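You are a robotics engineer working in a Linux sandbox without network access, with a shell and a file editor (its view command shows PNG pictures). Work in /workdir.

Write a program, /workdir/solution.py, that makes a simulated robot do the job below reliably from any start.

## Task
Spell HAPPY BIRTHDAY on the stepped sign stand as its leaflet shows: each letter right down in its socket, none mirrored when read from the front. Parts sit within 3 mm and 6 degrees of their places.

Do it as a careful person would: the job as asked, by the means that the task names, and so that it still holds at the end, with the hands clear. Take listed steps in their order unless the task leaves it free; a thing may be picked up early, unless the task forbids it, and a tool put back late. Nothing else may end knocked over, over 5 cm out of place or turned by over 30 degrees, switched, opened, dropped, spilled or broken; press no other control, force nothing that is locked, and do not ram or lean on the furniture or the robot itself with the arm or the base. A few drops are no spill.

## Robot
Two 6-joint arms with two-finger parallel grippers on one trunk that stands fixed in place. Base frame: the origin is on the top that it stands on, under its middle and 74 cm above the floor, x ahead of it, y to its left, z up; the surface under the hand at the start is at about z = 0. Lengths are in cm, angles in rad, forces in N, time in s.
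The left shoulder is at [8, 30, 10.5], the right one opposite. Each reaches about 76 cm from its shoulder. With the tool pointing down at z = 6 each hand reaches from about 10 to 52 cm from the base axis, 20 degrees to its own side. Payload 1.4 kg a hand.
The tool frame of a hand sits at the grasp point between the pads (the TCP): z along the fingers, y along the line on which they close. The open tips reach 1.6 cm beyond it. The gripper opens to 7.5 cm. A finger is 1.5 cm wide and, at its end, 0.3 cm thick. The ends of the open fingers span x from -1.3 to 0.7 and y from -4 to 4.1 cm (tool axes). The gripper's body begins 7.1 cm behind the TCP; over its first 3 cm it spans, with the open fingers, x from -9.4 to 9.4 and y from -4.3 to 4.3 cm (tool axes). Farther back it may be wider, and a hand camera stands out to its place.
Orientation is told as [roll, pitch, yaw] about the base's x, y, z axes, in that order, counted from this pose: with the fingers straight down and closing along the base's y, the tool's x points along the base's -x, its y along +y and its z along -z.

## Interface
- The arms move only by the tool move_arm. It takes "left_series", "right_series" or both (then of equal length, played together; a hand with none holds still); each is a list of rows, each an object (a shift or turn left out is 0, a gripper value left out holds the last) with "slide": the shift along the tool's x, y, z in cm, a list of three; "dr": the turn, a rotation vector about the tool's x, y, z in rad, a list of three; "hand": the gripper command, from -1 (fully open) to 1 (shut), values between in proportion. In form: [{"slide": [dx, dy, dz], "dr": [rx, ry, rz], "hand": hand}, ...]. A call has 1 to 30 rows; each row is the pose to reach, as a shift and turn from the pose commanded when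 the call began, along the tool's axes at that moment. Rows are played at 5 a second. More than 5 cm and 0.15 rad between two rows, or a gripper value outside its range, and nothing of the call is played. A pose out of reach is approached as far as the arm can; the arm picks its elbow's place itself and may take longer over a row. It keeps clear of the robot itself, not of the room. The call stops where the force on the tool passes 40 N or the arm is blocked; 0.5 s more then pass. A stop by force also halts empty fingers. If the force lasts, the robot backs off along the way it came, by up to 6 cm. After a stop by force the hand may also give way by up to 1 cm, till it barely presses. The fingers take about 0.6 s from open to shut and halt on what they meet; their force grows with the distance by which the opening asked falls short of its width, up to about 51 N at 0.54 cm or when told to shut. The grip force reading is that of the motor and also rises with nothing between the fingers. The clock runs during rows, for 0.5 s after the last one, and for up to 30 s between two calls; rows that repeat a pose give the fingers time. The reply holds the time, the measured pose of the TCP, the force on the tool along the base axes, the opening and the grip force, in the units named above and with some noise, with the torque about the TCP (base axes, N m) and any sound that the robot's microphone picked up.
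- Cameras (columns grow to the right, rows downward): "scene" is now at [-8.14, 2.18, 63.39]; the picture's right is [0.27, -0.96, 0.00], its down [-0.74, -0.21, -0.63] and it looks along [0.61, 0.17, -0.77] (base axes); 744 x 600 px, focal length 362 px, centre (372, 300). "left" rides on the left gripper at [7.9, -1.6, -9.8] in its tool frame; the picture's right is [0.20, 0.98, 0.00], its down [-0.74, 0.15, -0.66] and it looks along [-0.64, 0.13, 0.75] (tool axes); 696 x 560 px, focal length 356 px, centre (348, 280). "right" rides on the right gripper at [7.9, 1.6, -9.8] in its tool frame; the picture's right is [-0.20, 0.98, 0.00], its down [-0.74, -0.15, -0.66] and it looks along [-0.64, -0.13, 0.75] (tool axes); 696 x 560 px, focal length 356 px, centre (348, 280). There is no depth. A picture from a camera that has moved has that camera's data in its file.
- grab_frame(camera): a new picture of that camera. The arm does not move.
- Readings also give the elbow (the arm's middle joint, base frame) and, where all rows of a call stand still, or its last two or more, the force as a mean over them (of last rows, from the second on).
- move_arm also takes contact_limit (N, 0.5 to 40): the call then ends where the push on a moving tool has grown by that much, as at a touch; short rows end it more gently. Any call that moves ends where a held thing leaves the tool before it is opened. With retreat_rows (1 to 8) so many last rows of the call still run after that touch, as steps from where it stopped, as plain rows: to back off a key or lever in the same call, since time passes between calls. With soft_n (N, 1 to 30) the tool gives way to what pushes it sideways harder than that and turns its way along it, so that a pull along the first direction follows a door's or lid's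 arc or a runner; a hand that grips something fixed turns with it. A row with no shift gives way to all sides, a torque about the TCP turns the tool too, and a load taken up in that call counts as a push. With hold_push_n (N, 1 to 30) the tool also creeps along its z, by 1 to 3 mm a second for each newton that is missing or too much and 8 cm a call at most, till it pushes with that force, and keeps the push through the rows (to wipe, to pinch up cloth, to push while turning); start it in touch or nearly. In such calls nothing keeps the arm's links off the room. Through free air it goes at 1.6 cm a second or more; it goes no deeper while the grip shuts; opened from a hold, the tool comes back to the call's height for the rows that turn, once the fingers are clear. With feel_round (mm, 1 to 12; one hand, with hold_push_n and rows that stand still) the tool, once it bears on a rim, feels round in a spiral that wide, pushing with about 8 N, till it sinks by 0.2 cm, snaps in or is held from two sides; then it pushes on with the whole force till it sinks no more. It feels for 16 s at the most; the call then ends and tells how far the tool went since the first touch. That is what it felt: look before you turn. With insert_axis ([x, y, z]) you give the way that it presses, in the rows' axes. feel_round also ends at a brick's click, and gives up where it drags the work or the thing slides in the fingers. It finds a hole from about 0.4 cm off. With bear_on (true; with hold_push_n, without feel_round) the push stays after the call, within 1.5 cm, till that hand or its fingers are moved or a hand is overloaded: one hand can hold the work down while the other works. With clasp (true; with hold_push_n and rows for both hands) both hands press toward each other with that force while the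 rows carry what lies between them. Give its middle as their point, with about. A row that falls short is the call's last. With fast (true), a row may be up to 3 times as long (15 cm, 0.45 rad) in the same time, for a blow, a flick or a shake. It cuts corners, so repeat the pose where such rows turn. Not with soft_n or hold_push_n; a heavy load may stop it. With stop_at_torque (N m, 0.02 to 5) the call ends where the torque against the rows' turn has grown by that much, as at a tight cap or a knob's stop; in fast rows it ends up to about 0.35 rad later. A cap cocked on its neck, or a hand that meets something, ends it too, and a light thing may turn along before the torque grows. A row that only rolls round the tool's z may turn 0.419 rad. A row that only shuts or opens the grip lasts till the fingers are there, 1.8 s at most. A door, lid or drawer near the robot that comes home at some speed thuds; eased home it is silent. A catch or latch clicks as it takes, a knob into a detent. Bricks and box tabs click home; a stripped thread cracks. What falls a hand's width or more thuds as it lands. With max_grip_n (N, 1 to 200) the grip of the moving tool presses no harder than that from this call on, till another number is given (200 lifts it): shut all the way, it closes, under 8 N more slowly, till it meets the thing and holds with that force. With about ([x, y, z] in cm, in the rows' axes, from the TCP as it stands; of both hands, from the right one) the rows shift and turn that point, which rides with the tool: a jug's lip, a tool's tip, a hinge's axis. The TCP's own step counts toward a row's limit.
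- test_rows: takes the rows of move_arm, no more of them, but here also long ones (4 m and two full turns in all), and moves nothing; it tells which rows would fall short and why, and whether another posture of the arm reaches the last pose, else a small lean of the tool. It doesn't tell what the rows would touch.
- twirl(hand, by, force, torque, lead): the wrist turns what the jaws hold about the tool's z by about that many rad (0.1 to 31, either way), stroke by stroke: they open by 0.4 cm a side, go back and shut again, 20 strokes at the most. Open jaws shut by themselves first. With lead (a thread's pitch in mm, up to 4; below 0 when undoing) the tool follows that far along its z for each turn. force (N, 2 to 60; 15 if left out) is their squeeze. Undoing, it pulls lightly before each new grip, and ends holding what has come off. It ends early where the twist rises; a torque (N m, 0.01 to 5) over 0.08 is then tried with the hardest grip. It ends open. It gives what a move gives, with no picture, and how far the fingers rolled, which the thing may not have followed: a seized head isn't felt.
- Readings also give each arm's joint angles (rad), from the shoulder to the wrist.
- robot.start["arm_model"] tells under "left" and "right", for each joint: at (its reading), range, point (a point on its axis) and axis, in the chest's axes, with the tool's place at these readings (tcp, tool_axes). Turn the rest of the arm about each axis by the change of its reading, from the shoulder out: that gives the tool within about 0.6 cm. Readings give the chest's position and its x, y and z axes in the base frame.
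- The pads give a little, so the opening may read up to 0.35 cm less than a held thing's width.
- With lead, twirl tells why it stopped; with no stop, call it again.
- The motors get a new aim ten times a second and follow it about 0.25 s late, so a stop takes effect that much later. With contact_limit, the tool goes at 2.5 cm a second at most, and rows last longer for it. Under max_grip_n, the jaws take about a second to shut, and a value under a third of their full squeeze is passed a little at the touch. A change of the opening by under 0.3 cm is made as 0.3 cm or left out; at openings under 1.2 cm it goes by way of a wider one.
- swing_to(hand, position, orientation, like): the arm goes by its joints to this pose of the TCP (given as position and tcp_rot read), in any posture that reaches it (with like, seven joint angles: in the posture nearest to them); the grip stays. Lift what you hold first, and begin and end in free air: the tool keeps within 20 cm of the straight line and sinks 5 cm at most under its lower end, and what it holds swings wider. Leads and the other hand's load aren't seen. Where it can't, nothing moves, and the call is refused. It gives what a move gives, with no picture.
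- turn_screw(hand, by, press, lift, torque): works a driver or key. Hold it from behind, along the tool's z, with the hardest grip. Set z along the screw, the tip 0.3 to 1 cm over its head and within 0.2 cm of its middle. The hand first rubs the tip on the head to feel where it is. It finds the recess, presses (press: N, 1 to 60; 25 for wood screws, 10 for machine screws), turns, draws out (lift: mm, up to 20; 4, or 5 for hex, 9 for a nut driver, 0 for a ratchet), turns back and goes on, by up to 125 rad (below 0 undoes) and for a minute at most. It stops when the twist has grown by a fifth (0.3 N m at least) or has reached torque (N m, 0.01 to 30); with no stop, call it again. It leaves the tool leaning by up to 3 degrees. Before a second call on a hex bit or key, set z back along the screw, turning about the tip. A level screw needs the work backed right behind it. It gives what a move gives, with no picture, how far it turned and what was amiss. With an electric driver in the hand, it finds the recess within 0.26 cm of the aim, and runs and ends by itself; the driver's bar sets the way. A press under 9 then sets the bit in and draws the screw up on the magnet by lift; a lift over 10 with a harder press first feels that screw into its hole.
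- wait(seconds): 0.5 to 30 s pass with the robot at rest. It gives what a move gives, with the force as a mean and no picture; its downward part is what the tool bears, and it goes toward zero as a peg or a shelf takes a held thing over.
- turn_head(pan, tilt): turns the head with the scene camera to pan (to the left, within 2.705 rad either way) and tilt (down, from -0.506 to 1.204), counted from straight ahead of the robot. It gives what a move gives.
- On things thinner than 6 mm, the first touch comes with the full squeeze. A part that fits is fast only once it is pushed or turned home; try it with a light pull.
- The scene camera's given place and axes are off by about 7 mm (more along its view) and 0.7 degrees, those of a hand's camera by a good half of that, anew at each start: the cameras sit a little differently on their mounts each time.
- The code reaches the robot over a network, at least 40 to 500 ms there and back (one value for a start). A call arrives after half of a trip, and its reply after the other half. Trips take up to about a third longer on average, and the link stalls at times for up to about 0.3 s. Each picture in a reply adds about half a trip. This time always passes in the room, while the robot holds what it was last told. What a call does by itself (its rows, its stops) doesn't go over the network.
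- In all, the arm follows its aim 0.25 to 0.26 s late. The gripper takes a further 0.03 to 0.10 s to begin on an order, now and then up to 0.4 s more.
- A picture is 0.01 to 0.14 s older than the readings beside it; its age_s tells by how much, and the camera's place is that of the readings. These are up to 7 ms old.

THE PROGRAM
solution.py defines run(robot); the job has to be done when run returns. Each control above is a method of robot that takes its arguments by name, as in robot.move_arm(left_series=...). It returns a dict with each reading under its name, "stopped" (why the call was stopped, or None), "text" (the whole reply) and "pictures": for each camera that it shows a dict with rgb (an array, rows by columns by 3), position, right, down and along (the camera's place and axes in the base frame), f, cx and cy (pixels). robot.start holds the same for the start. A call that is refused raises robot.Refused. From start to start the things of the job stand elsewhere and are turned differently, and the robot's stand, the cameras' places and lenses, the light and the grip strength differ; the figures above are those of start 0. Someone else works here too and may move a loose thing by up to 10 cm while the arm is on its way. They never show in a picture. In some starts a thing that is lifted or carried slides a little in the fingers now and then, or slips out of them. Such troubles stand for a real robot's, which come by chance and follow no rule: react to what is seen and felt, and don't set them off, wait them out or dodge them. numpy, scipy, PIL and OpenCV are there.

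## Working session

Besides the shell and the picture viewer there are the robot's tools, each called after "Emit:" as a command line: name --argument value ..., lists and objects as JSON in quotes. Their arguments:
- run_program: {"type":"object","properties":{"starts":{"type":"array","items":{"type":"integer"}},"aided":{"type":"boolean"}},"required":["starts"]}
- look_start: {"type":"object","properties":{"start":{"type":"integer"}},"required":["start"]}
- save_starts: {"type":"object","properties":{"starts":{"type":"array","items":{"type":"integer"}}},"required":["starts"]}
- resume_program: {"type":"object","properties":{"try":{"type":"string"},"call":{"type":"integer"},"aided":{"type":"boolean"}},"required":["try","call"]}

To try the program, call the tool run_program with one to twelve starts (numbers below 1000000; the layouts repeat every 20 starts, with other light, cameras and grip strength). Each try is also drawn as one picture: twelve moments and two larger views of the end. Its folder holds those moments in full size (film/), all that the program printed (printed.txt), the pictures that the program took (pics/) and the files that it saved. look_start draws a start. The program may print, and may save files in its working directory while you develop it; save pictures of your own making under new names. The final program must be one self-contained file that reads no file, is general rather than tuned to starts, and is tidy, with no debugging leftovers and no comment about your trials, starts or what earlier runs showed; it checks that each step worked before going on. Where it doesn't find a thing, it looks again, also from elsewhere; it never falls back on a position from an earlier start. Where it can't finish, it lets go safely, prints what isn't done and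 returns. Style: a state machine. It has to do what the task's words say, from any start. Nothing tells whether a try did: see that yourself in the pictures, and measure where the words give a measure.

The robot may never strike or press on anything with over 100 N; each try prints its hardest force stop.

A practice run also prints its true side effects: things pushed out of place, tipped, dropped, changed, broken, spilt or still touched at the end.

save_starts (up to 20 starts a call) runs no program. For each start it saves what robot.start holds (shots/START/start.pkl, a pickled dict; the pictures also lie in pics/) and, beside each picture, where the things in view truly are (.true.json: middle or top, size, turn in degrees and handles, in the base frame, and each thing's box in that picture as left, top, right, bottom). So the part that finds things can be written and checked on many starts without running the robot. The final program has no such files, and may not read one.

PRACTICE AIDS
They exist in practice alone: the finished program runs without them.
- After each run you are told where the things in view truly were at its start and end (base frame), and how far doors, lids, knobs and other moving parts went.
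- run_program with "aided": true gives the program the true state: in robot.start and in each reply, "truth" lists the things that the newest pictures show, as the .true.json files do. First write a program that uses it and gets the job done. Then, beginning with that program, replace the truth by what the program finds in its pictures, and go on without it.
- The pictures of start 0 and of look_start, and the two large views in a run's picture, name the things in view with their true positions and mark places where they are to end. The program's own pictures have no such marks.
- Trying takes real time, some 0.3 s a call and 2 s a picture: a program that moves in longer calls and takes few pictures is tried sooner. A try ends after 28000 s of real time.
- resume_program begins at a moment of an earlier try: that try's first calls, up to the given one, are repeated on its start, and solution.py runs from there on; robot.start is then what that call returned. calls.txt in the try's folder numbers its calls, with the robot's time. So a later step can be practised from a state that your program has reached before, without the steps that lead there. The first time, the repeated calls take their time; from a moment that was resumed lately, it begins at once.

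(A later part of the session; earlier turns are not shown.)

```bash
cd /workdir; sed -n 1640,2184p solution.py
```

```text
    def __init__(self, robot):
        self.robot = robot
        self.arms = [Arm(robot, side) for side in SIDES]
        self.room = Room(self.arms)
        self.head_grey = table_colour([robot.start['pictures']['scene']], np.s_[250:500:4, 150:600:4])
        self.head_error, self.head_turns = np.eye(4), itertools.cycle(HEAD_TURNS)
        self.hints = []             # kind and place of what may be a letter
        self.search_due, self.review_due = True, False
        self.errand = None
        self.held = None            # the grip, as measured, while a letter is in the hand
        self.misses = {arm: [np.zeros(2)] for arm in self.arms}     # where letters sank, from where they were aimed
        self.calibrated = False
        self.stand_is_sure = False  # the head has seen it in the open since the last letter was let go
        self.patience, self.record = PATIENCE, 0
        self.given_up, self.trouble = False, None

    def run(self):
        state, ways_out = self.prepare, iter((self.give_up, self.abandon, self.report))
        while state:
            try:
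                state = state()
            except (Halted, ValueError, cv2.error) as trouble:      # a move failed, or a picture made no sense
                self.setback(trouble)
                state = self.recover
            except Moved:
                state = self.locate
            if self.patience <= 0 and state:
                state, self.patience = next(ways_out), PATIENCE / 2

    # ------------------------------------------------------------ moving and looking

    def setback(self, trouble):
        self.patience, self.trouble = self.patience - 2, trouble
        if self.errand:
            self.room.failures[self.errand.arm, self.errand.grip] += 1

    def hold_of(self, arm):
        return self.held.hold if self.held and self.errand.arm is arm else None

    def travel(self, arm, posture, opening=None):
        """Bring an arm to a posture through free air, with the other one out of the way."""
        self.check_stand()
        self.park(*(other for other in self.arms if other is not arm))
        self.follow(arm, posture, opening)

    def park(self, *arms):
        for arm in arms:
            if abs(arm.posture - PARKED).max() > 0.1:
                self.follow(arm, PARKED)

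    def follow(self, arm, posture, opening=None):
        if not arm.in_step:
            arm.get_in_step()
        for via in self.room.route(arm, posture, max(opening or 0, arm.opening), self.hold_of(arm)):
            arm.sweep(via, opening)

    def look_from_head(self):
        picture = self.robot.grab_frame(camera='scene')['pictures']['scene']
        pose = from_axes([picture['right'], picture['down'], picture['along']], picture['position'])
        screens = [body for arm in self.arms for body in arm.bodies()]
        return View(picture, self.head_grey, pose @ self.head_error, screens)

    def true_head(self, view, seen):
        """Correct the pose of the head's camera, which shows the stand there, so that it shows it where it is."""
        pose = self.room.stand.pose @ inverse(seen) @ view.pose
        self.head_error, view.pose = self.head_error @ inverse(view.pose) @ pose, pose

    def check_stand(self):
        """Make sure from the head, as far as the arms let it see, that the stand has not been moved."""
        room, view = self.room, self.look_from_head()
        kept = confirm_stand(view, room.stand.pose, room.seated, room.loose)
        if kept is None:
            raise Moved
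        if kept.share < 0.7:
            found = find_stand(view, room.seated, room.stand.pose)
            if found and found.hits > 1.1 * kept.hits and not is_near(found.pose, room.stand.pose, 0.5, 0.03):
                raise Moved

    def look_at(self, target, distances, rate, slants=SLANTS):
        """Take a picture of a point from the side that is rated lowest, from farther off if need be; or None."""
        for scale in (1, 1.6):
            choices = []
            for arm in self.room.working:
                for posture in self.room.viewpoints(arm, target, scale * np.array(distances), slants):
                    eye = arm.camera(posture)[:3, 3]
                    clear = min(body.cast(eye, target[None])[0] for body in self.room.bodies())
                    if clear > 1 - 3 / np.linalg.norm(target - eye):
                        cost = 0.15 * np.linalg.norm(posture - arm.posture) + rate(unit(eye - target))
                        choices.append((cost, arm, posture))
            for _, arm, posture in sorted(choices, key=lambda choice: choice[0])[:3]:
                with contextlib.suppress(Halted):
                    self.travel(arm, posture, FULL_OPENING)
                    return arm.look()
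        return None

    def look_at_hold(self, lifted=True):
        """Take a picture with the hand that holds a letter, and measure how it holds it."""
        arm, letter = self.errand.arm, self.errand.letter
        if not self.held.matches(arm.opening):
            raise Halted('the letter has left the fingers')
        view = arm.look()
        hold = find_hold(view, letter, arm.tool(), self.held.hold, self.room.bodies(), lifted)
        self.held = replace(self.held, hold=hold)
        letter.pose = arm.tool() @ inverse(hold)
        view.screens.append(letter)
        return view

    def stand_in(self, view, number):
        """The pose of the stand by a hand's picture, made to fit best at that socket. It must not have been moved."""
        room = self.room
        fit = fit_pose(STAND, room.stand.pose, [view], [0.3, 0.3, 0.3, 0.004, 0.004, 0.01], (8, 6, 4, 4),
                       room.bodies(but=room.stand), pivot=np.eye(4) if number is None else SEATS[number][1])
        if fit.sought <= 120:
            self.check_stand()
        elif not self.stand_is_sure:
            least = 0.3 if number is None else 0.45
            if fit.share < least or not confirm_stand(view, fit.pose, room.seated, room.loose):
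                raise Moved
        return fit.pose

    def observe(self, view, wanted=None):
        """Bring the list of loose letters up to date with a picture. Returns those that it shows."""
        room, shown, doubted = self.room, [], []
        for letter in list(room.loose):
            others = room.bodies(but=letter)
            if in_sight(view, letter, others, 0.2 if letter is wanted else 0.65):
                again = find_again(view, letter, others)
                in_place = again.cover > 0.7 and is_near(again.pose, letter.pose, 0.6, 0.15)
                if again.quality > FAIR or letter is wanted and in_place:
                    letter.update(again)
                    shown.append(letter)
                elif again.quality > POOR or again.range > 60:
                    doubted.append(letter)
                else:
                    room.loose.remove(letter)
                    self.search_due = True
        for kind, pixels, point in colour_patches(view, [body for body in room.bodies() if body not in doubted]):
            others = [body for body in room.bodies() if body not in doubted]
            letter = match_upright(view, kind, pixels, others) if point[2] < 2.6 else None
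            if letter and room.stand.distance(place(letter.pose, LETTER_BALLS[:, :3])).min() > -0.3:
                room.loose.append(letter)
                shown.append(letter)
            else:
                self.hints.append((kind, point))
        for pair in itertools.combinations(room.loose, 2):
            if np.linalg.norm(pair[0].middle - pair[1].middle) < 2:
                double = min(pair, key=lambda letter: (letter in shown, letter.quality))
                room.loose = [letter for letter in room.loose if letter is not double]
        return [letter for letter in shown if letter in room.loose]

    def examine(self, kind, point):
        """Look at a patch of colour from several sides, until it is known as a letter, however it lies, or as none."""
        def sameness(way):
            return 3 * max((way @ unit(each.eye - point) for each in views), default=0)

        room, views, patches = self.room, [], []
        missing = room.missing().count(kind)
        for _ in range(4):
            view = self.look_at(point, (22, 28), sameness)
            if view is None:
                break
            self.observe(view)
            near = [(np.linalg.norm(there - point), pixels, there)
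                    for each, pixels, there in colour_patches(view, room.bodies())
                    if each == kind and np.linalg.norm(there - point) < 7]
            if room.missing().count(kind) < missing or not (near or patches):
                break
            views.append(view)
            if near:
                _, pixels, point = min(near, key=lambda each: each[0])
                patches.append((view, pixels))
            if len(patches) >= 3 or len(patches) == 2 and len(views) == 4:
                letter = match_fallen(patches, kind, point, room.bodies())
                if letter.quality > GOOD:
                    room.loose.append(letter)
                    break

    def look_at_seat(self, view, number):
        """The letter that was put in a seat as a picture shows it, and whether it is right down and reads right."""
        room = self.room
        letter = room.seated[number]
        seat = self.stand_in(view, number) @ inverse(room.stand.pose) @ letter.pose
        others, spread = room.bodies(but=letter), (0.08, 0.08, 0.4, 0.03, 0.03, 0.03)
        tries = [judge(view, letter.kind, shift(rise * Z) @ seat @ turn(yaw * Z), others, spread)
                 for rise, yaw in ((0, 0), (0.7, 0), (0, math.pi * (letter.kind in ONE_WAY)))]
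        seen = max(tries, key=lambda each: each.quality)
        error = twist_between(seat, seen.pose)
        return seen, seen.quality > FAIR and error[2] < SUNK and np.linalg.norm(error[3:]) < 0.1

    def face_seats(self, numbers):
        """Look at seats from the front; a letter that is not as it should be counts as loose again."""
        room, unseen = self.room, list(numbers)
        while unseen:
            target = room.seated[unseen[0]].middle
            view = self.look_at(target, (22, 26, 30), lambda way: 3 * way @ room.stand.pose[:3, 1], (0.7, 0.9, 1.1))
            if view is None:
                raise Halted('the sign cannot be seen from the front')
            shown = [number for number in unseen if np.linalg.norm(room.seated[number].middle - target) < 11
                     and in_sight(view, room.seated[number], room.bodies(but=room.seated[number]), 0.8)]
            for number in shown or unseen[:1]:
                unseen.remove(number)
                seen, right = self.look_at_seat(view, number)
                if not right:
                    del room.seated[number]
                    self.hints.append((seen.kind, seen.middle))
                    self.search_due = True
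                    if seen.quality > GOOD:
                        seen.lead = 2 * SURE
                        room.loose.append(seen)

    def next_seat(self):
        return next((number for number in range(len(SEATS)) if number not in self.room.seated), None)

    # ------------------------------------------------------------ states

    def prepare(self):
        """Draw both arms back, and find the stand and its leaflet from the head."""
        for arm in self.arms:
            arm.get_in_step()
            arm.sweep(np.append(arm.posture[0], PARKED[1:]), FULL_OPENING)
            arm.sweep(PARKED)
        return self.locate

    def locate(self):
        """Find the stand from the head. The letters in it are taken to have gone along."""
        room = self.room
        self.patience -= 2
        last = room.stand.pose if self.calibrated else None
        fit = last is not None and find_stand(self.look_from_head(), room.seated, last)
        if fit:
            room.set_stand(fit.pose)
        self.free_hand()
        self.park(*self.arms)
        view = self.look_from_head()
        fit = find_stand(view, room.seated, last)
        if fit is None:
            self.trouble = 'the stand was not found'
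            return self.turn_head
        room.set_stand(fit.pose)
        self.true_head(view, fit.pose)
        if room.home is FAR_AWAY:
            room.home, room.leaflet.pose = room.stand.pose, find_leaflet(view, room.stand.pose @ shift(9.2 * Y))
        if not self.calibrated:
            return self.calibrate
        self.stand_is_sure = True
        self.observe(view)
        if self.held:
            return self.divert if self.errand.seat is None else self.carry
        return self.choose

    def turn_head(self):
        """Look for the stand in another direction."""
        pan, tilt = next(self.head_turns)
        self.robot.turn_head(pan=pan, tilt=tilt)
        return self.locate

    def calibrate(self):
        """Look at the stand with each hand from many sides, to learn where the hands truly are."""
        room, rough, shots = self.room, self.room.stand.pose, []
        for arm in self.arms:
            arm.set_errors(np.zeros(len(ERROR_SPREAD)))
            chosen = spread_out(np.vstack([room.viewpoints(arm, place(rough, np.array([aside, 0, 4])), (26, 34))
                                           for aside in (-5, 5)]), 8)
            while chosen:
                posture = chosen.pop(int(np.linalg.norm(chosen - arm.posture, axis=1).argmin()))
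                with contextlib.suppress(Halted):
                    self.travel(arm, posture)
                    shots.append((arm, *arm.shoot()))
            if pictures := [picture for each, picture, _ in shots if each is arm]:
                arm.grey = table_colour(pictures)
        self.park(*self.arms)
        self.check_stand()
        views = [(arm, posture, View(picture, arm.grey, *arm.outlook(posture))) for arm, picture, posture in shots]
        for _ in range(2):
            sightings = [Sighting(*each, fit) for each in views if (fit := sight_stand(each[2], room.stand.pose))]
            stand, sightings = calibrate(sightings, room.stand.pose)
            room.set_stand(stand)
            for arm, posture, view in views:
                view.pose, view.screens = arm.outlook(posture)
        room.working = [arm for arm in self.arms if sum(each.arm is arm for each in sightings) >= 4]
        if not room.working:
            raise Halted('the hands do not see the stand')
        head = self.look_from_head()
        self.true_head(head, rough)
        room.leaflet.pose = find_leaflet(head, room.stand.pose @ inverse(rough) @ room.leaflet.pose)
        for arm, _, view in views:
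            if arm in room.working:
                self.observe(view)
        self.calibrated = True
        return self.search

    def search(self):
        """Look for the letters that are not accounted for: from the head, at likely places, then all round."""
        room, tried = self.room, []
        if room.missing():
            self.park(*self.arms)
            self.observe(self.look_from_head())
        spots = [place(room.home, np.array([x, y, 2.5])) for x, y in SEARCH_SPOTS]
        room.wary = True
        while room.missing() and spots:
            self.hints = [(kind, point) for kind, point in self.hints if kind in room.missing()
                          and sum(kind == other and np.linalg.norm(point - there) < 4 for other, there in tried) < 2]
            self.hints.sort(key=lambda hint: np.linalg.norm(hint[1] - room.stand.middle))
            if self.hints:
                tried.append(self.hints.pop(0))
                self.examine(*tried[-1])
            else:
                side = unit(room.random.normal(size=3) * [1, 1, 0])
                if view := self.look_at(spots.pop(0), (34,), lambda way: -0.3 * way @ side):
                    self.observe(view)
        self.hints, self.search_due, room.wary = [], False, False
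        return self.choose

    def choose(self):
        """Plan for the next letter in the leaflet's order."""
        room, number = self.room, self.next_seat()
        self.errand = None
        self.patience -= 1
        if self.given_up:
            return self.finish
        if number is None or self.review_due:
            return self.review
        if number > self.record:
            self.patience, self.record = PATIENCE, number
            room.failures.clear()
            room.slack = 0.0
        kind = SEATS[number][0]
        letters = [letter for letter in room.loose if letter.kind == kind]
        if not letters and not self.search_due:
            self.patience, self.trouble, self.search_due = self.patience - 10, f'no {kind} was found', True
        if self.search_due:
            return self.search
        self.errand = (cheapest(room.plan(letter, number) for letter in letters)
                       or room.make_room(room.seat(number)[:3, 3], reach=7)
                       or cheapest(room.make_room(letter.middle, but=letter) for letter in letters))
        if self.errand is None:
            self.patience, self.trouble = self.patience - 5, f'there is no way to bring the {kind} to its socket'
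            room.slack = min(room.slack + 0.25, 0.5)
            self.hints += [(letter.kind, letter.middle) for letter in letters]
            room.loose = [letter for letter in room.loose if letter not in letters]
            self.search_due = True
            return self.choose
        letter = self.errand.letter
        return self.inspect if letter.kind in ONE_WAY and letter.upright and letter.lead < SURE else self.pick

    def inspect(self):
        """Look a letter in the face, to tell its front from its back."""
        letter = self.errand.letter
        view = self.look_at(letter.middle, (20, 26), lambda way: -2 * abs(way @ letter.pose[:3, 1]))
        if view:
            self.observe(view)
        letter.lead += SURE / 2
        return self.choose

    def pick(self):
        """Take the letter, if it still is where it was seen."""
        room, errand = self.room, self.errand
        arm, letter, grip = errand.arm, errand.letter, errand.grip
        planned = letter.pose
        self.travel(arm, arm.aim(arm.way_up(planned @ grip.skew @ grip.hold)[-1]), grip.wide)
        view = arm.look()
        self.stand_in(view, None)
        if letter not in self.observe(view, letter):
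            room.loose = [other for other in room.loose if other is not letter]
            self.setback(f'the {letter.kind} was not where it had been seen')
            self.hints.append((letter.kind, letter.middle))
            self.search_due = True
            return self.choose
        station = room.station(arm, letter.pose @ grip.skew, grip, letter, least=-0.05)
        if not station or not is_near(planned, letter.pose, 1.5, 0.2):
            return self.choose
        arm.glide(*station.way[:3:-1], step=1.3)
        arm.settle(station.way[3], 0.25)
        arm.glide(*station.way[2:0:-1], step=1.3)
        arm.settle(station.way[0], 0.15)
        arm.set_opening(0, 5)
        room.loose.remove(letter)
        if not grip.matches(arm.opening):
            raise Halted('the fingers missed the letter')
        along_pads = twist_between(grip.hold, inverse(letter.pose @ grip.skew) @ arm.tool()) * [1, 0, 1, 0, 1, 0]
        self.held = replace(grip, hold=grip.hold @ from_twist(along_pads), skew=np.eye(4))
        self.look_at_hold(lifted=False)
        arm.rise()
        return self.carry

    def carry(self):
        """Bring the letter to the gate above its place, and see that the place is as expected."""
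        room, errand = self.room, self.errand
        arm, least = errand.arm, -0.5 if errand.seat is None else -0.1
        for _ in range(3):
            station = room.station(arm, room.stand.pose @ errand.target @ errand.tilt, self.held, least=least)
            if not station:
                break
            if not is_near(arm.tool(), station.gate, 1.5, 0.15):
                self.travel(arm, arm.aim(station.gate))
            self.check_stand()
            view = self.look_at_hold()
            self.stand_in(view, errand.seat)
            self.observe(view)
            station = room.station(arm, room.stand.pose @ errand.target @ errand.tilt, self.held, least=least)
            if station and is_near(arm.tool(), station.gate, 1.5, 0.15):
                arm.glide(*station.way[:1:-1], step=1.3)
                arm.settle(station.way[1], 0.2)
                return self.set_down if errand.seat is None else self.insert
        return self.divert

    def divert(self):
        """Find a spot on the table for a letter that cannot go where it was meant to."""
        self.setback('a letter could not be brought to its place')
        room, letter, pickups = self.room, self.errand.letter, [(self.errand.arm, self.held, 0)]
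        errand = room.relay(letter, pickups, least=-0.4) or room.relay(letter, pickups, lying=True, least=-0.4)
        if errand is None:
            raise Halted('no spot for the letter')
        self.errand = errand
        return self.carry

    def insert(self):
        """Line the letter up with its socket by sight and press it home; where it lands on the rim, try beside."""
        errand = self.errand
        arm, misses = errand.arm, self.misses[errand.arm]

        def over(rise):
            tool = arm.ease(shift(aim + rise * Z) @ seat @ self.held.hold, max(0.08, 0.06 * rise), about=GRIP_HEIGHT)
            if tool is None:
                raise Halted('the seat is out of reach')
            return tool

        def reached():
            return (arm.tool() @ inverse(self.held.hold) - seat)[:3, 3]

        sunk = SUNK
        for probe in PROBES:
            seat = self.stand_in(self.look_at_hold(), errand.seat) @ errand.target
            axes = level_frame(seat @ self.held.hold)[:3, :2]
            aim = axes @ (np.median(misses[-5:], axis=0) + probe)
            arm.come_down(over(SOCKET[2] + 1.1), over(SOCKET[2] + 0.3))
            if reached()[2] > SOCKET[2] + 1.1:
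                break
            arm.glide(over(-PRESS), step=0.08)
            if 0.1 < reached()[2] < SOCKET[2]:
                arm.rock(over(-1.5 * PRESS), GRIP_HEIGHT)
            if reached()[2] < sunk:
                misses.append(reached() @ axes)
                return self.let_go
            sunk = max(sunk, reached()[2] - 0.6)
            arm.glide(over(SOCKET[2] + 0.6), step=0.7)
        arm.rise()
        self.setback(f'the {errand.letter.kind} did not go into its socket')
        self.review_due = True
        return self.carry if self.room.failures[arm, errand.grip] < 2 else self.divert

    def set_down(self):
        """Lower the letter until it stands on the table."""
        arm = self.errand.arm
        self.look_at_hold()
        tool = self.room.stand.pose @ self.errand.target @ self.errand.tilt @ self.held.hold
        arm.glide(shift(-0.45 * Z) @ tool, step=0.25)
        return self.let_go

    def let_go(self):
        """Open the fingers, draw them off upward, and see how the letter stands."""
        room, errand = self.room, self.errand
        arm, letter = errand.arm, errand.letter
        arm.relax()
        arm.set_opening(self.held.wide, 4)
        self.held = None
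        letter.pose, letter.range = room.stand.pose @ errand.target, 20.0
        if errand.seat is None:
            room.loose.append(letter)
        else:
            room.seated[errand.seat] = letter
        arm.rise()
        view = arm.look()
        self.observe(view)
        if errand.seat is not None and not self.look_at_seat(view, errand.seat)[1]:
            self.face_seats([errand.seat])
        self.stand_is_sure = False
        return self.choose

    def free_hand(self):
        """Bring a hand that is down among the things up into free air."""
        if self.errand:
            arm = self.errand.arm
            if self.room.margins(arm, arm.posture, arm.opening, self.hold_of(arm), floor=LETTER_HEIGHT).min() < 0.3:
                if not self.held:
                    arm.set_opening(max(arm.opening, self.errand.grip.wide))
                arm.rise()

    def recover(self):
        """After a move that failed: get the hand free, and see whether it still holds its letter."""
        room, errand = self.room, self.errand
        if errand:
            arm = errand.arm
            arm.read(self.robot.wait(seconds=0.5))
            if self.held and not self.held.matches(arm.opening):
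                self.held = None
            if not self.held and errand.letter not in room.bodies():
                self.hints.append((errand.letter.kind, arm.tool()[:3, 3] * [1, 1, 0] + 1.5 * Z))
                self.search_due = True
        self.free_hand()
        if self.held:
            return self.divert if self.given_up else self.carry
        return self.choose if self.calibrated or self.given_up else self.locate

    def review(self):
        """Read the sign from the front: each letter down in its socket, and the right way round."""
        room, self.review_due = self.room, False
        self.face_seats(sorted(room.seated, key=lambda number: abs(abs(SEATS[number][1][0, 3]) - 7)))
        return self.finish if self.next_seat() is None else self.choose

    def give_up(self):
        """Take no more letters, and set down the one that is in the hand."""
        self.given_up = True
        return self.recover

    def abandon(self):
        """Lower a letter for which no spot was found until it touches, and let it go there."""
        if self.held:
            arm = self.errand.arm
            arm.feel_down(place(arm.tool() @ inverse(self.held.hold), LETTER_BALLS[:, :3])[:, 2].min() + 0.5)
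            arm.set_opening(self.held.wide, 4)
            self.held = None
            arm.rise()
        return self.finish

    def finish(self):
        """Draw both hands well clear."""
        self.park(*self.arms)
        return self.report

    def report(self):
        """Say what is done and what is not."""
        empty = [f'{kind} (place {number + 1})' for number, (kind, _) in enumerate(SEATS)
                 if number not in self.room.seated]
        if empty:
            print('Not done. Not in their sockets:', ', '.join(empty))
        else:
            print('HAPPY BIRTHDAY stands on the sign' + (', but could not be read over.' if self.given_up else '.'))
        if self.given_up:
            print('Last trouble:', self.trouble)
        return None


def run(robot):
    Job(robot).run()
```

```bash
cd /workdir; ls runs/051_start3000 runs/052_start3015; cat runs/05[123]_start30*/printed.txt | sort | uniq -c
```

```text
runs/051_start3000:
calls.txt
film
film.png
pics
printed.txt
solution.py

runs/052_start3015:
calls.txt
film
film.png
pics
printed.txt
solution.py
     20 HAPPY BIRTHDAY stands on the sign.
```

```bash
mkdir -p /workdir/dev && cd /workdir/dev && cat > measure_final.py <<'EOF'
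import numpy as np
D = """
3000 36.2 15.6 -86|H 38.9 23.8 8.5 -86|A 39.2 19.8 8.5 -85|P 39.8 11.8 8.5 -86|P 39.5 15.8 8.5 -85|Y 40.1 7.8 8.5 94|B 32.6 29.3 3.9 -85|I 33.0 25.3 3.9 -85|R 33.3 21.3 3.9 -86|T 33.6 17.4 3.9 -85|H 33.9 13.4 3.9 -85|D 34.2 9.4 3.9 -85|A 34.5 5.4 3.9 -86|Y 34.8 1.4 3.9 95
3001 39.1 15.8 -92|H 42.7 23.7 8.5 -92|A 42.5 19.7 8.5 -92|P 42.2 11.7 8.5 -92|P 42.4 15.7 8.5 -92|Y 36.1 2.0 3.9 -92|B 37.1 29.9 3.9 -92|I 37.0 25.9 3.9 88|R 36.8 21.9 3.9 -92|T 36.7 17.9 3.9 -92|H 36.5 13.9 3.9 -92|D 36.4 10.0 3.9 -91|A 36.2 6.0 3.9 -92|Y 42.1 7.7 8.5 -92
3002 42.7 17.5 -98|H 47.2 24.9 8.5 82|A 46.6 21.0 8.5 -98|P 45.4 13.0 8.5 -98|P 46.0 17.0 8.5 -98|Y 44.9 9.1 8.5 -98|B 42.3 31.7 3.9 -98|I 41.7 27.7 3.9 -98|R 41.1 23.8 3.9 -98|T 40.6 19.8 3.9 82|H 40.0 15.9 3.9 82|D 39.4 11.9 3.9 -98|A 38.8 7.9 3.9 -97|Y 38.2 4.0 3.9 -98
3003 38.9 6.9 -87|H 41.8 15.1 8.5 -87|A 42.0 11.1 8.5 93|P 42.4 3.1 8.5 -88|P 42.2 7.1 8.5 -87|Y 42.5 -0.9 8.5 -88|B 35.8 20.8 3.9 -87|I 35.9 16.8 3.9 93|R 36.1 12.8 3.9 -87|T 36.3 8.8 3.9 93|H 36.5 4.8 3.9 92|D 36.7 0.8 3.9 -88|A 36.8 -3.2 3.9 -88|Y 37.0 -7.2 3.9 -87
3004 35.7 12.4 -86|H 33.3 10.3 3.9 -86|A 33.8 2.3 3.9 94|P 39.0 12.6 8.5 -86|P 39.2 8.6 8.5 -86|Y 34.0 -1.7 3.9 94|B 32.3 26.3 3.9 -87|I 32.5 22.2 3.9 94|R 32.8 18.2 3.9 -86|T 33.0 14.3 3.9 -86|H 38.5 20.6 8.5 -86|D 33.6 6.3 3.9 -86|A 38.7 16.7 8.5 -86|Y 39.5 4.6 8.5 94
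3005 35.3 16.1 -88|H 32.9 14.0 3.9 -88|A 33.1 6.1 3.9 92|P 38.7 12.3 8.5 -88|P 38.6 16.2 8.5 -88|Y 33.3 2.1 3.9 92|B 32.3 30.0 3.9 -88|I 32.5 26.0 3.9 92|R 32.6 22.0 3.9 -87|T 32.7 18.0 3.9 -88|H 38.3 24.3 8.5 93|D 33.0 10.1 3.9 -87|A 38.5 20.2 8.5 92|Y 38.9 8.2 8.5 92
3006 45.3 10.4 -86|H 48.1 18.6 8.5 -87|A 48.3 14.6 8.5 -86|P 48.8 6.6 8.5 -86|P 48.6 10.6 8.5 -86|Y 49.1 2.6 8.5 -86|B 41.9 24.2 3.9 -86|I 42.1 20.2 3.9 -86|R 42.4 16.3 3.9 -86|T 42.7 12.3 3.9 -86|H 42.9 8.3 3.9 -87|D 43.2 4.2 3.9 -86|A 43.4 0.3 3.9 -87|Y 43.7 -3.7 3.9 -86
3007 44.2 15.1 -89|H 41.8 13.1 3.9 -88|A 47.4 19.2 8.5 -88|P 47.6 11.2 8.5 -89|P 47.5 15.2 8.5 -89|Y 47.7 7.2 8.5 -89|B 41.4 29.0 3.9 -89|I 41.5 25.1 3.9 91|R 41.6 21.0 3.9 -88|T 41.7 17.1 3.9 92|H 47.3 23.2 8.5 -89|D 41.9 9.1 3.9 -89|A 42.0 5.1 3.9 -89|Y 42.1 1.0 3.9 -88
3008 43.3 20.3 -95|H 47.2 28.0 8.5 85|A 40.0 10.5 3.9 -95|P 46.2 16.0 8.5 -95|P 46.6 20.0 8.5 -95|Y 45.9 12.1 8.5 -95|B 41.9 34.4 3.9 -94|I 41.6 30.4 3.9 85|R 41.3 26.5 3.9 -95|T 40.9 22.5 3.9 85|H 40.6 18.5 3.9 -95|D 40.3 14.5 3.9 -94|A 46.9 24.0 8.5 85|Y 39.7 6.5 3.9 -95
3009 43.0 24.0 -96|H 47.0 31.7 8.5 85|A 39.6 14.3 3.9 85|P 45.9 19.7 8.5 -95|P 46.3 23.7 8.5 -95|Y 39.2 10.3 3.9 -95|B 41.9 38.2 3.9 -95|I 41.5 34.2 3.9 84|R 41.1 30.2 3.9 -95|T 40.7 26.2 3.9 -96|H 40.3 22.3 3.9 84|D 40.0 18.3 3.9 -96|A 46.7 27.7 8.5 85|Y 45.5 15.7 8.5 -95
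3010 38.1 9.1 -86|H 40.9 17.3 8.5 -86|A 41.1 13.3 8.5 -86|P 41.7 5.4 8.5 -87|P 41.4 9.3 8.5 -86|Y 41.9 1.3 8.5 94|B 34.7 22.9 3.9 -86|I 34.9 18.9 3.9 -86|R 35.2 14.9 3.9 -86|T 35.5 11.0 3.9 94|H 35.8 6.9 3.9 94|D 36.0 3.0 3.9 -86|A 36.3 -1.0 3.9 -85|Y 36.6 -5.0 3.9 94
3011 36.9 -0.3 -91|H 40.4 7.6 8.5 -91|A 34.2 -10.3 3.9 -91|P 40.2 -0.4 8.5 -92|P 40.2 -4.4 8.5 -91|Y 40.1 -8.4 8.5 89|B 34.7 13.7 3.9 -91|I 34.7 9.7 3.9 89|R 34.5 5.7 3.9 -91|T 34.5 1.7 3.9 -92|H 34.4 -2.3 3.9 88|D 34.3 -6.3 3.9 -91|A 40.3 3.6 8.5 -91|Y 34.2 -14.3 3.9 89
3012 42.7 21.7 -95|H 46.6 29.4 8.5 85|A 46.3 25.4 8.5 86|P 45.6 17.4 8.5 -95|P 45.9 21.4 8.5 -95|Y 45.3 13.4 8.5 -95|B 41.3 35.9 3.9 -95|I 41.0 31.9 3.9 85|R 40.7 27.9 3.9 -94|T 40.3 23.9 3.9 -95|H 40.0 19.9 3.9 86|D 39.6 15.9 3.9 -95|A 39.3 12.0 3.9 -95|Y 39.0 7.9 3.9 -95
3013 45.4 4.0 -94|H 49.3 11.8 8.5 -95|A 42.1 -5.7 3.9 -95|P 48.4 -0.2 8.5 -95|P 48.7 3.8 8.5 -94|Y 48.1 -4.2 8.5 85|B 44.0 18.2 3.9 -94|I 43.7 14.2 3.9 -94|R 43.3 10.2 3.9 -94|T 43.1 6.2 3.9 86|H 42.8 2.2 3.9 -94|D 42.4 -1.8 3.9 -95|A 49.0 7.8 8.5 86|Y 41.9 -9.7 3.9 -94
3014 37.8 18.3 -87|H 40.7 26.5 8.5 -87|A 40.9 22.5 8.5 -87|P 41.3 14.5 8.5 -87|P 41.0 18.5 8.5 -87|Y 35.9 4.2 3.9 93|B 34.6 32.2 3.9 -87|I 34.8 28.2 3.9 93|R 35.0 24.2 3.9 -87|T 35.2 20.2 3.9 93|H 35.4 16.2 3.9 -87|D 35.5 12.2 3.9 -87|A 35.7 8.2 3.9 92|Y 41.4 10.5 8.5 93
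3015 41.0 8.4 -92|H 44.6 16.2 8.5 -92|A 38.1 -1.5 3.9 -92|P 44.3 8.3 8.5 -92|P 44.1 4.3 8.5 -92|Y 43.9 0.3 8.5 88|B 39.0 22.5 3.9 -92|I 38.9 18.5 3.9 -92|R 38.7 14.5 3.9 -92|T 38.5 10.5 3.9 -92|H 38.4 6.5 3.9 -93|D 38.2 2.5 3.9 -92|A 44.4 12.3 8.5 -92|Y 37.9 -5.5 3.9 -93
3016 40.8 13.0 -91|H 44.2 20.9 8.5 -91|A 44.2 16.9 8.5 -91|P 44.0 8.9 8.5 -91|P 44.1 13.0 8.5 -91|Y 43.9 4.9 8.5 89|B 38.5 27.0 3.9 -91|I 38.5 23.0 3.9 -91|R 38.4 19.0 3.9 -91|T 38.3 15.0 3.9 -91|H 38.2 11.1 3.9 89|D 38.2 7.1 3.9 -91|A 38.1 3.1 3.9 -91|Y 38.0 -0.9 3.9 -92
3017 42.4 13.2 -91|H 45.8 21.1 8.5 -90|A 39.7 3.2 3.9 -90|P 45.6 9.1 8.5 -91|P 45.7 13.1 8.5 -91|Y 45.6 5.1 8.5 89|B 40.2 27.2 3.9 -90|I 40.1 23.2 3.9 89|R 40.0 19.2 3.9 -91|T 39.9 15.2 3.9 89|H 39.9 11.2 3.9 -91|D 39.8 7.2 3.9 -91|A 45.8 17.1 8.5 89|Y 39.7 -0.8 3.9 -91
3018 42.1 20.3 -92|H 45.7 28.2 8.5 -92|A 45.6 24.2 8.5 -92|P 45.2 16.2 8.5 -93|P 45.4 20.2 8.5 -93|Y 39.0 6.4 3.9 -92|B 40.2 34.4 3.9 -92|I 40.0 30.4 3.9 88|R 39.8 26.4 3.9 -92|T 39.7 22.4 3.9 86|H 39.5 18.4 3.9 88|D 39.3 14.4 3.9 -92|A 39.2 10.4 3.9 -93|Y 45.0 12.2 8.5 -92
3019 43.5 23.2 -94|H 47.3 31.0 8.5 87|A 47.0 27.0 8.5 87|P 46.5 19.0 8.5 -93|P 46.8 23.0 8.5 -94|Y 40.1 9.4 3.9 -94|B 41.9 37.3 3.9 -94|I 41.6 33.3 3.9 86|R 41.3 29.4 3.9 -94|T 41.1 25.3 3.9 -94|H 40.9 21.4 3.9 -93|D 40.6 17.4 3.9 -94|A 40.4 13.4 3.9 -94|Y 46.2 15.0 8.5 86
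"""
seats = [(k, np.array([(i - (len(w) - 1) / 2) * 4, row, z])) for w, row, z in (('HAPPY', 3.3, 8.5), ('BIRTHDAY', -2.5, 3.9)) for i, k in enumerate(w)]
for line in D.strip().splitlines():
    head, *items = line.split('|')
    n, sx, sy, yaw = map(float, head.split())
    a = np.radians(yaw); R = np.array([[np.cos(a), np.sin(a), 0], [-np.sin(a), np.cos(a), 0], [0, 0, 1]])
    used, worst, wa = set(), 0, 0
    for it in items:
        k, *v = it.split(); v = np.array(v, float)
        p = R @ (v[:3] - [sx, sy, 0])
        d, i = min((np.linalg.norm(p - s), i) for i, (kk, s) in enumerate(seats) if kk == k)
        per = 360 if k in 'PBRD' else 180
        used.add(i); worst = max(worst, d); wa = max(wa, abs((v[3] - yaw + per / 2) % per - per / 2))
    print(int(n), len(used), 'seats, worst %.1f mm, %.0f deg' % (10 * worst, wa))
EOF
python measure_final.py; head -20 ../runs/053_start3019/calls.txt; cmp ../solution.py ../runs/053_start3019/solution.py && echo same file
```

```text
3000 13 seats, worst 1.6 mm, 1 deg
3001 13 seats, worst 1.2 mm, 1 deg
3002 13 seats, worst 1.3 mm, 1 deg
3003 13 seats, worst 1.4 mm, 1 deg
3004 13 seats, worst 1.9 mm, 1 deg
3005 13 seats, worst 1.0 mm, 1 deg
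3006 13 seats, worst 1.2 mm, 1 deg
3007 13 seats, worst 1.7 mm, 1 deg
3008 13 seats, worst 1.4 mm, 1 deg
3009 13 seats, worst 1.5 mm, 1 deg
3010 13 seats, worst 0.9 mm, 1 deg
3011 13 seats, worst 1.3 mm, 1 deg
3012 13 seats, worst 1.3 mm, 1 deg
3013 13 seats, worst 1.5 mm, 1 deg
3014 13 seats, worst 1.4 mm, 1 deg
3015 13 seats, worst 1.2 mm, 1 deg
3016 13 seats, worst 0.9 mm, 1 deg
3017 13 seats, worst 0.7 mm, 1 deg
3018 13 seats, worst 1.2 mm, 2 deg
3019 13 seats, worst 1.3 mm, 1 deg
1 0.9 s swing_to
2 5.2 s move_arm
3 6.7 s move_arm
4 7.7 s swing_to
5 11.8 s move_arm
6 15.1 s move_arm
7 15.3 s grab_frame
8 17.0 s grab_frame
9 22.3 s move_arm
10 22.5 s grab_frame
11 22.8 s grab_frame
12 27.6 s move_arm
13 27.8 s grab_frame
14 28.1 s grab_frame
15 33.4 s move_arm
16 33.6 s grab_frame
17 34.0 s grab_frame
18 37.2 s move_arm
19 37.5 s grab_frame
20 37.8 s grab_frame
same file
```

```bash
cd /workdir; for d in runs/05[123]_start30*; do echo "$d waits=$(grep -c 'wait' $d/calls.txt) swings=$(grep -c 'swing_to' $d/calls.txt) head=$(grep -c 'turn_head' $d/calls.txt) flagged=$(grep -ci 'stop\|refus\|slip\|thud\|left the' $d/calls.txt)"; done
```

```text
runs/051_start3000 waits=0 swings=2 head=0 flagged=0
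runs/051_start3001 waits=0 swings=2 head=0 flagged=0
runs/051_start3002 waits=0 swings=2 head=0 flagged=0
runs/051_start3003 waits=0 swings=2 head=0 flagged=0
runs/051_start3004 waits=0 swings=2 head=0 flagged=0
runs/051_start3005 waits=0 swings=2 head=0 flagged=0
runs/051_start3006 waits=0 swings=2 head=0 flagged=0
runs/051_start3007 waits=0 swings=2 head=0 flagged=0
runs/052_start3008 waits=0 swings=2 head=0 flagged=0
runs/052_start3009 waits=0 swings=2 head=0 flagged=0
runs/052_start3010 waits=0 swings=2 head=0 flagged=0
runs/052_start3011 waits=0 swings=2 head=0 flagged=0
runs/052_start3012 waits=0 swings=2 head=0 flagged=0
runs/052_start3013 waits=0 swings=2 head=0 flagged=0
runs/052_start3014 waits=0 swings=2 head=0 flagged=0
runs/052_start3015 waits=0 swings=2 head=0 flagged=0
runs/053_start3016 waits=0 swings=2 head=0 flagged=0
runs/053_start3017 waits=0 swings=2 head=0 flagged=0
runs/053_start3018 waits=0 swings=2 head=0 flagged=0
runs/053_start3019 waits=0 swings=2 head=0 flagged=0
```

View /workdir/runs/053_start3018/film.png

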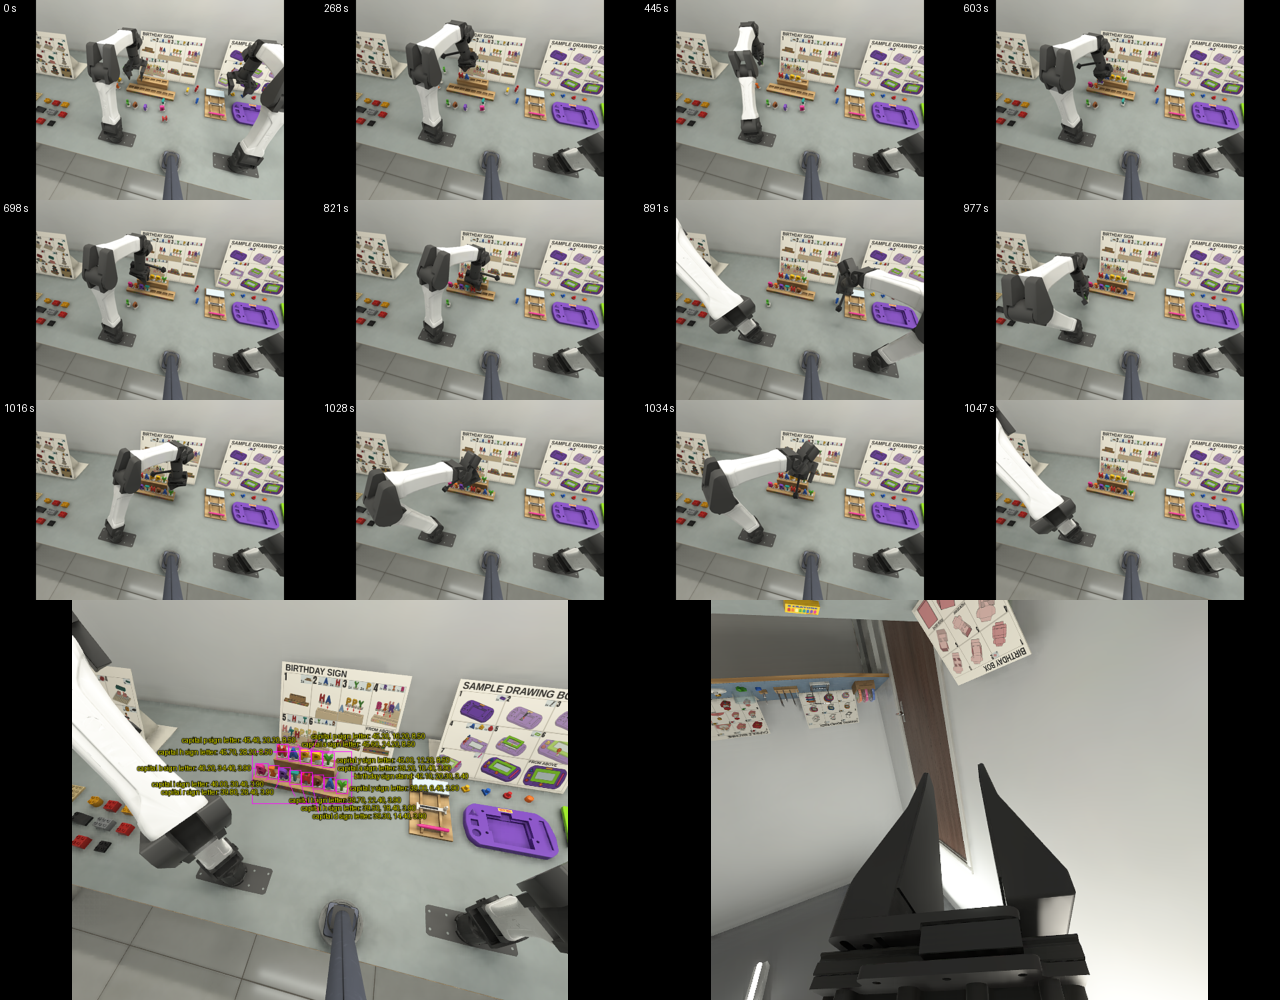

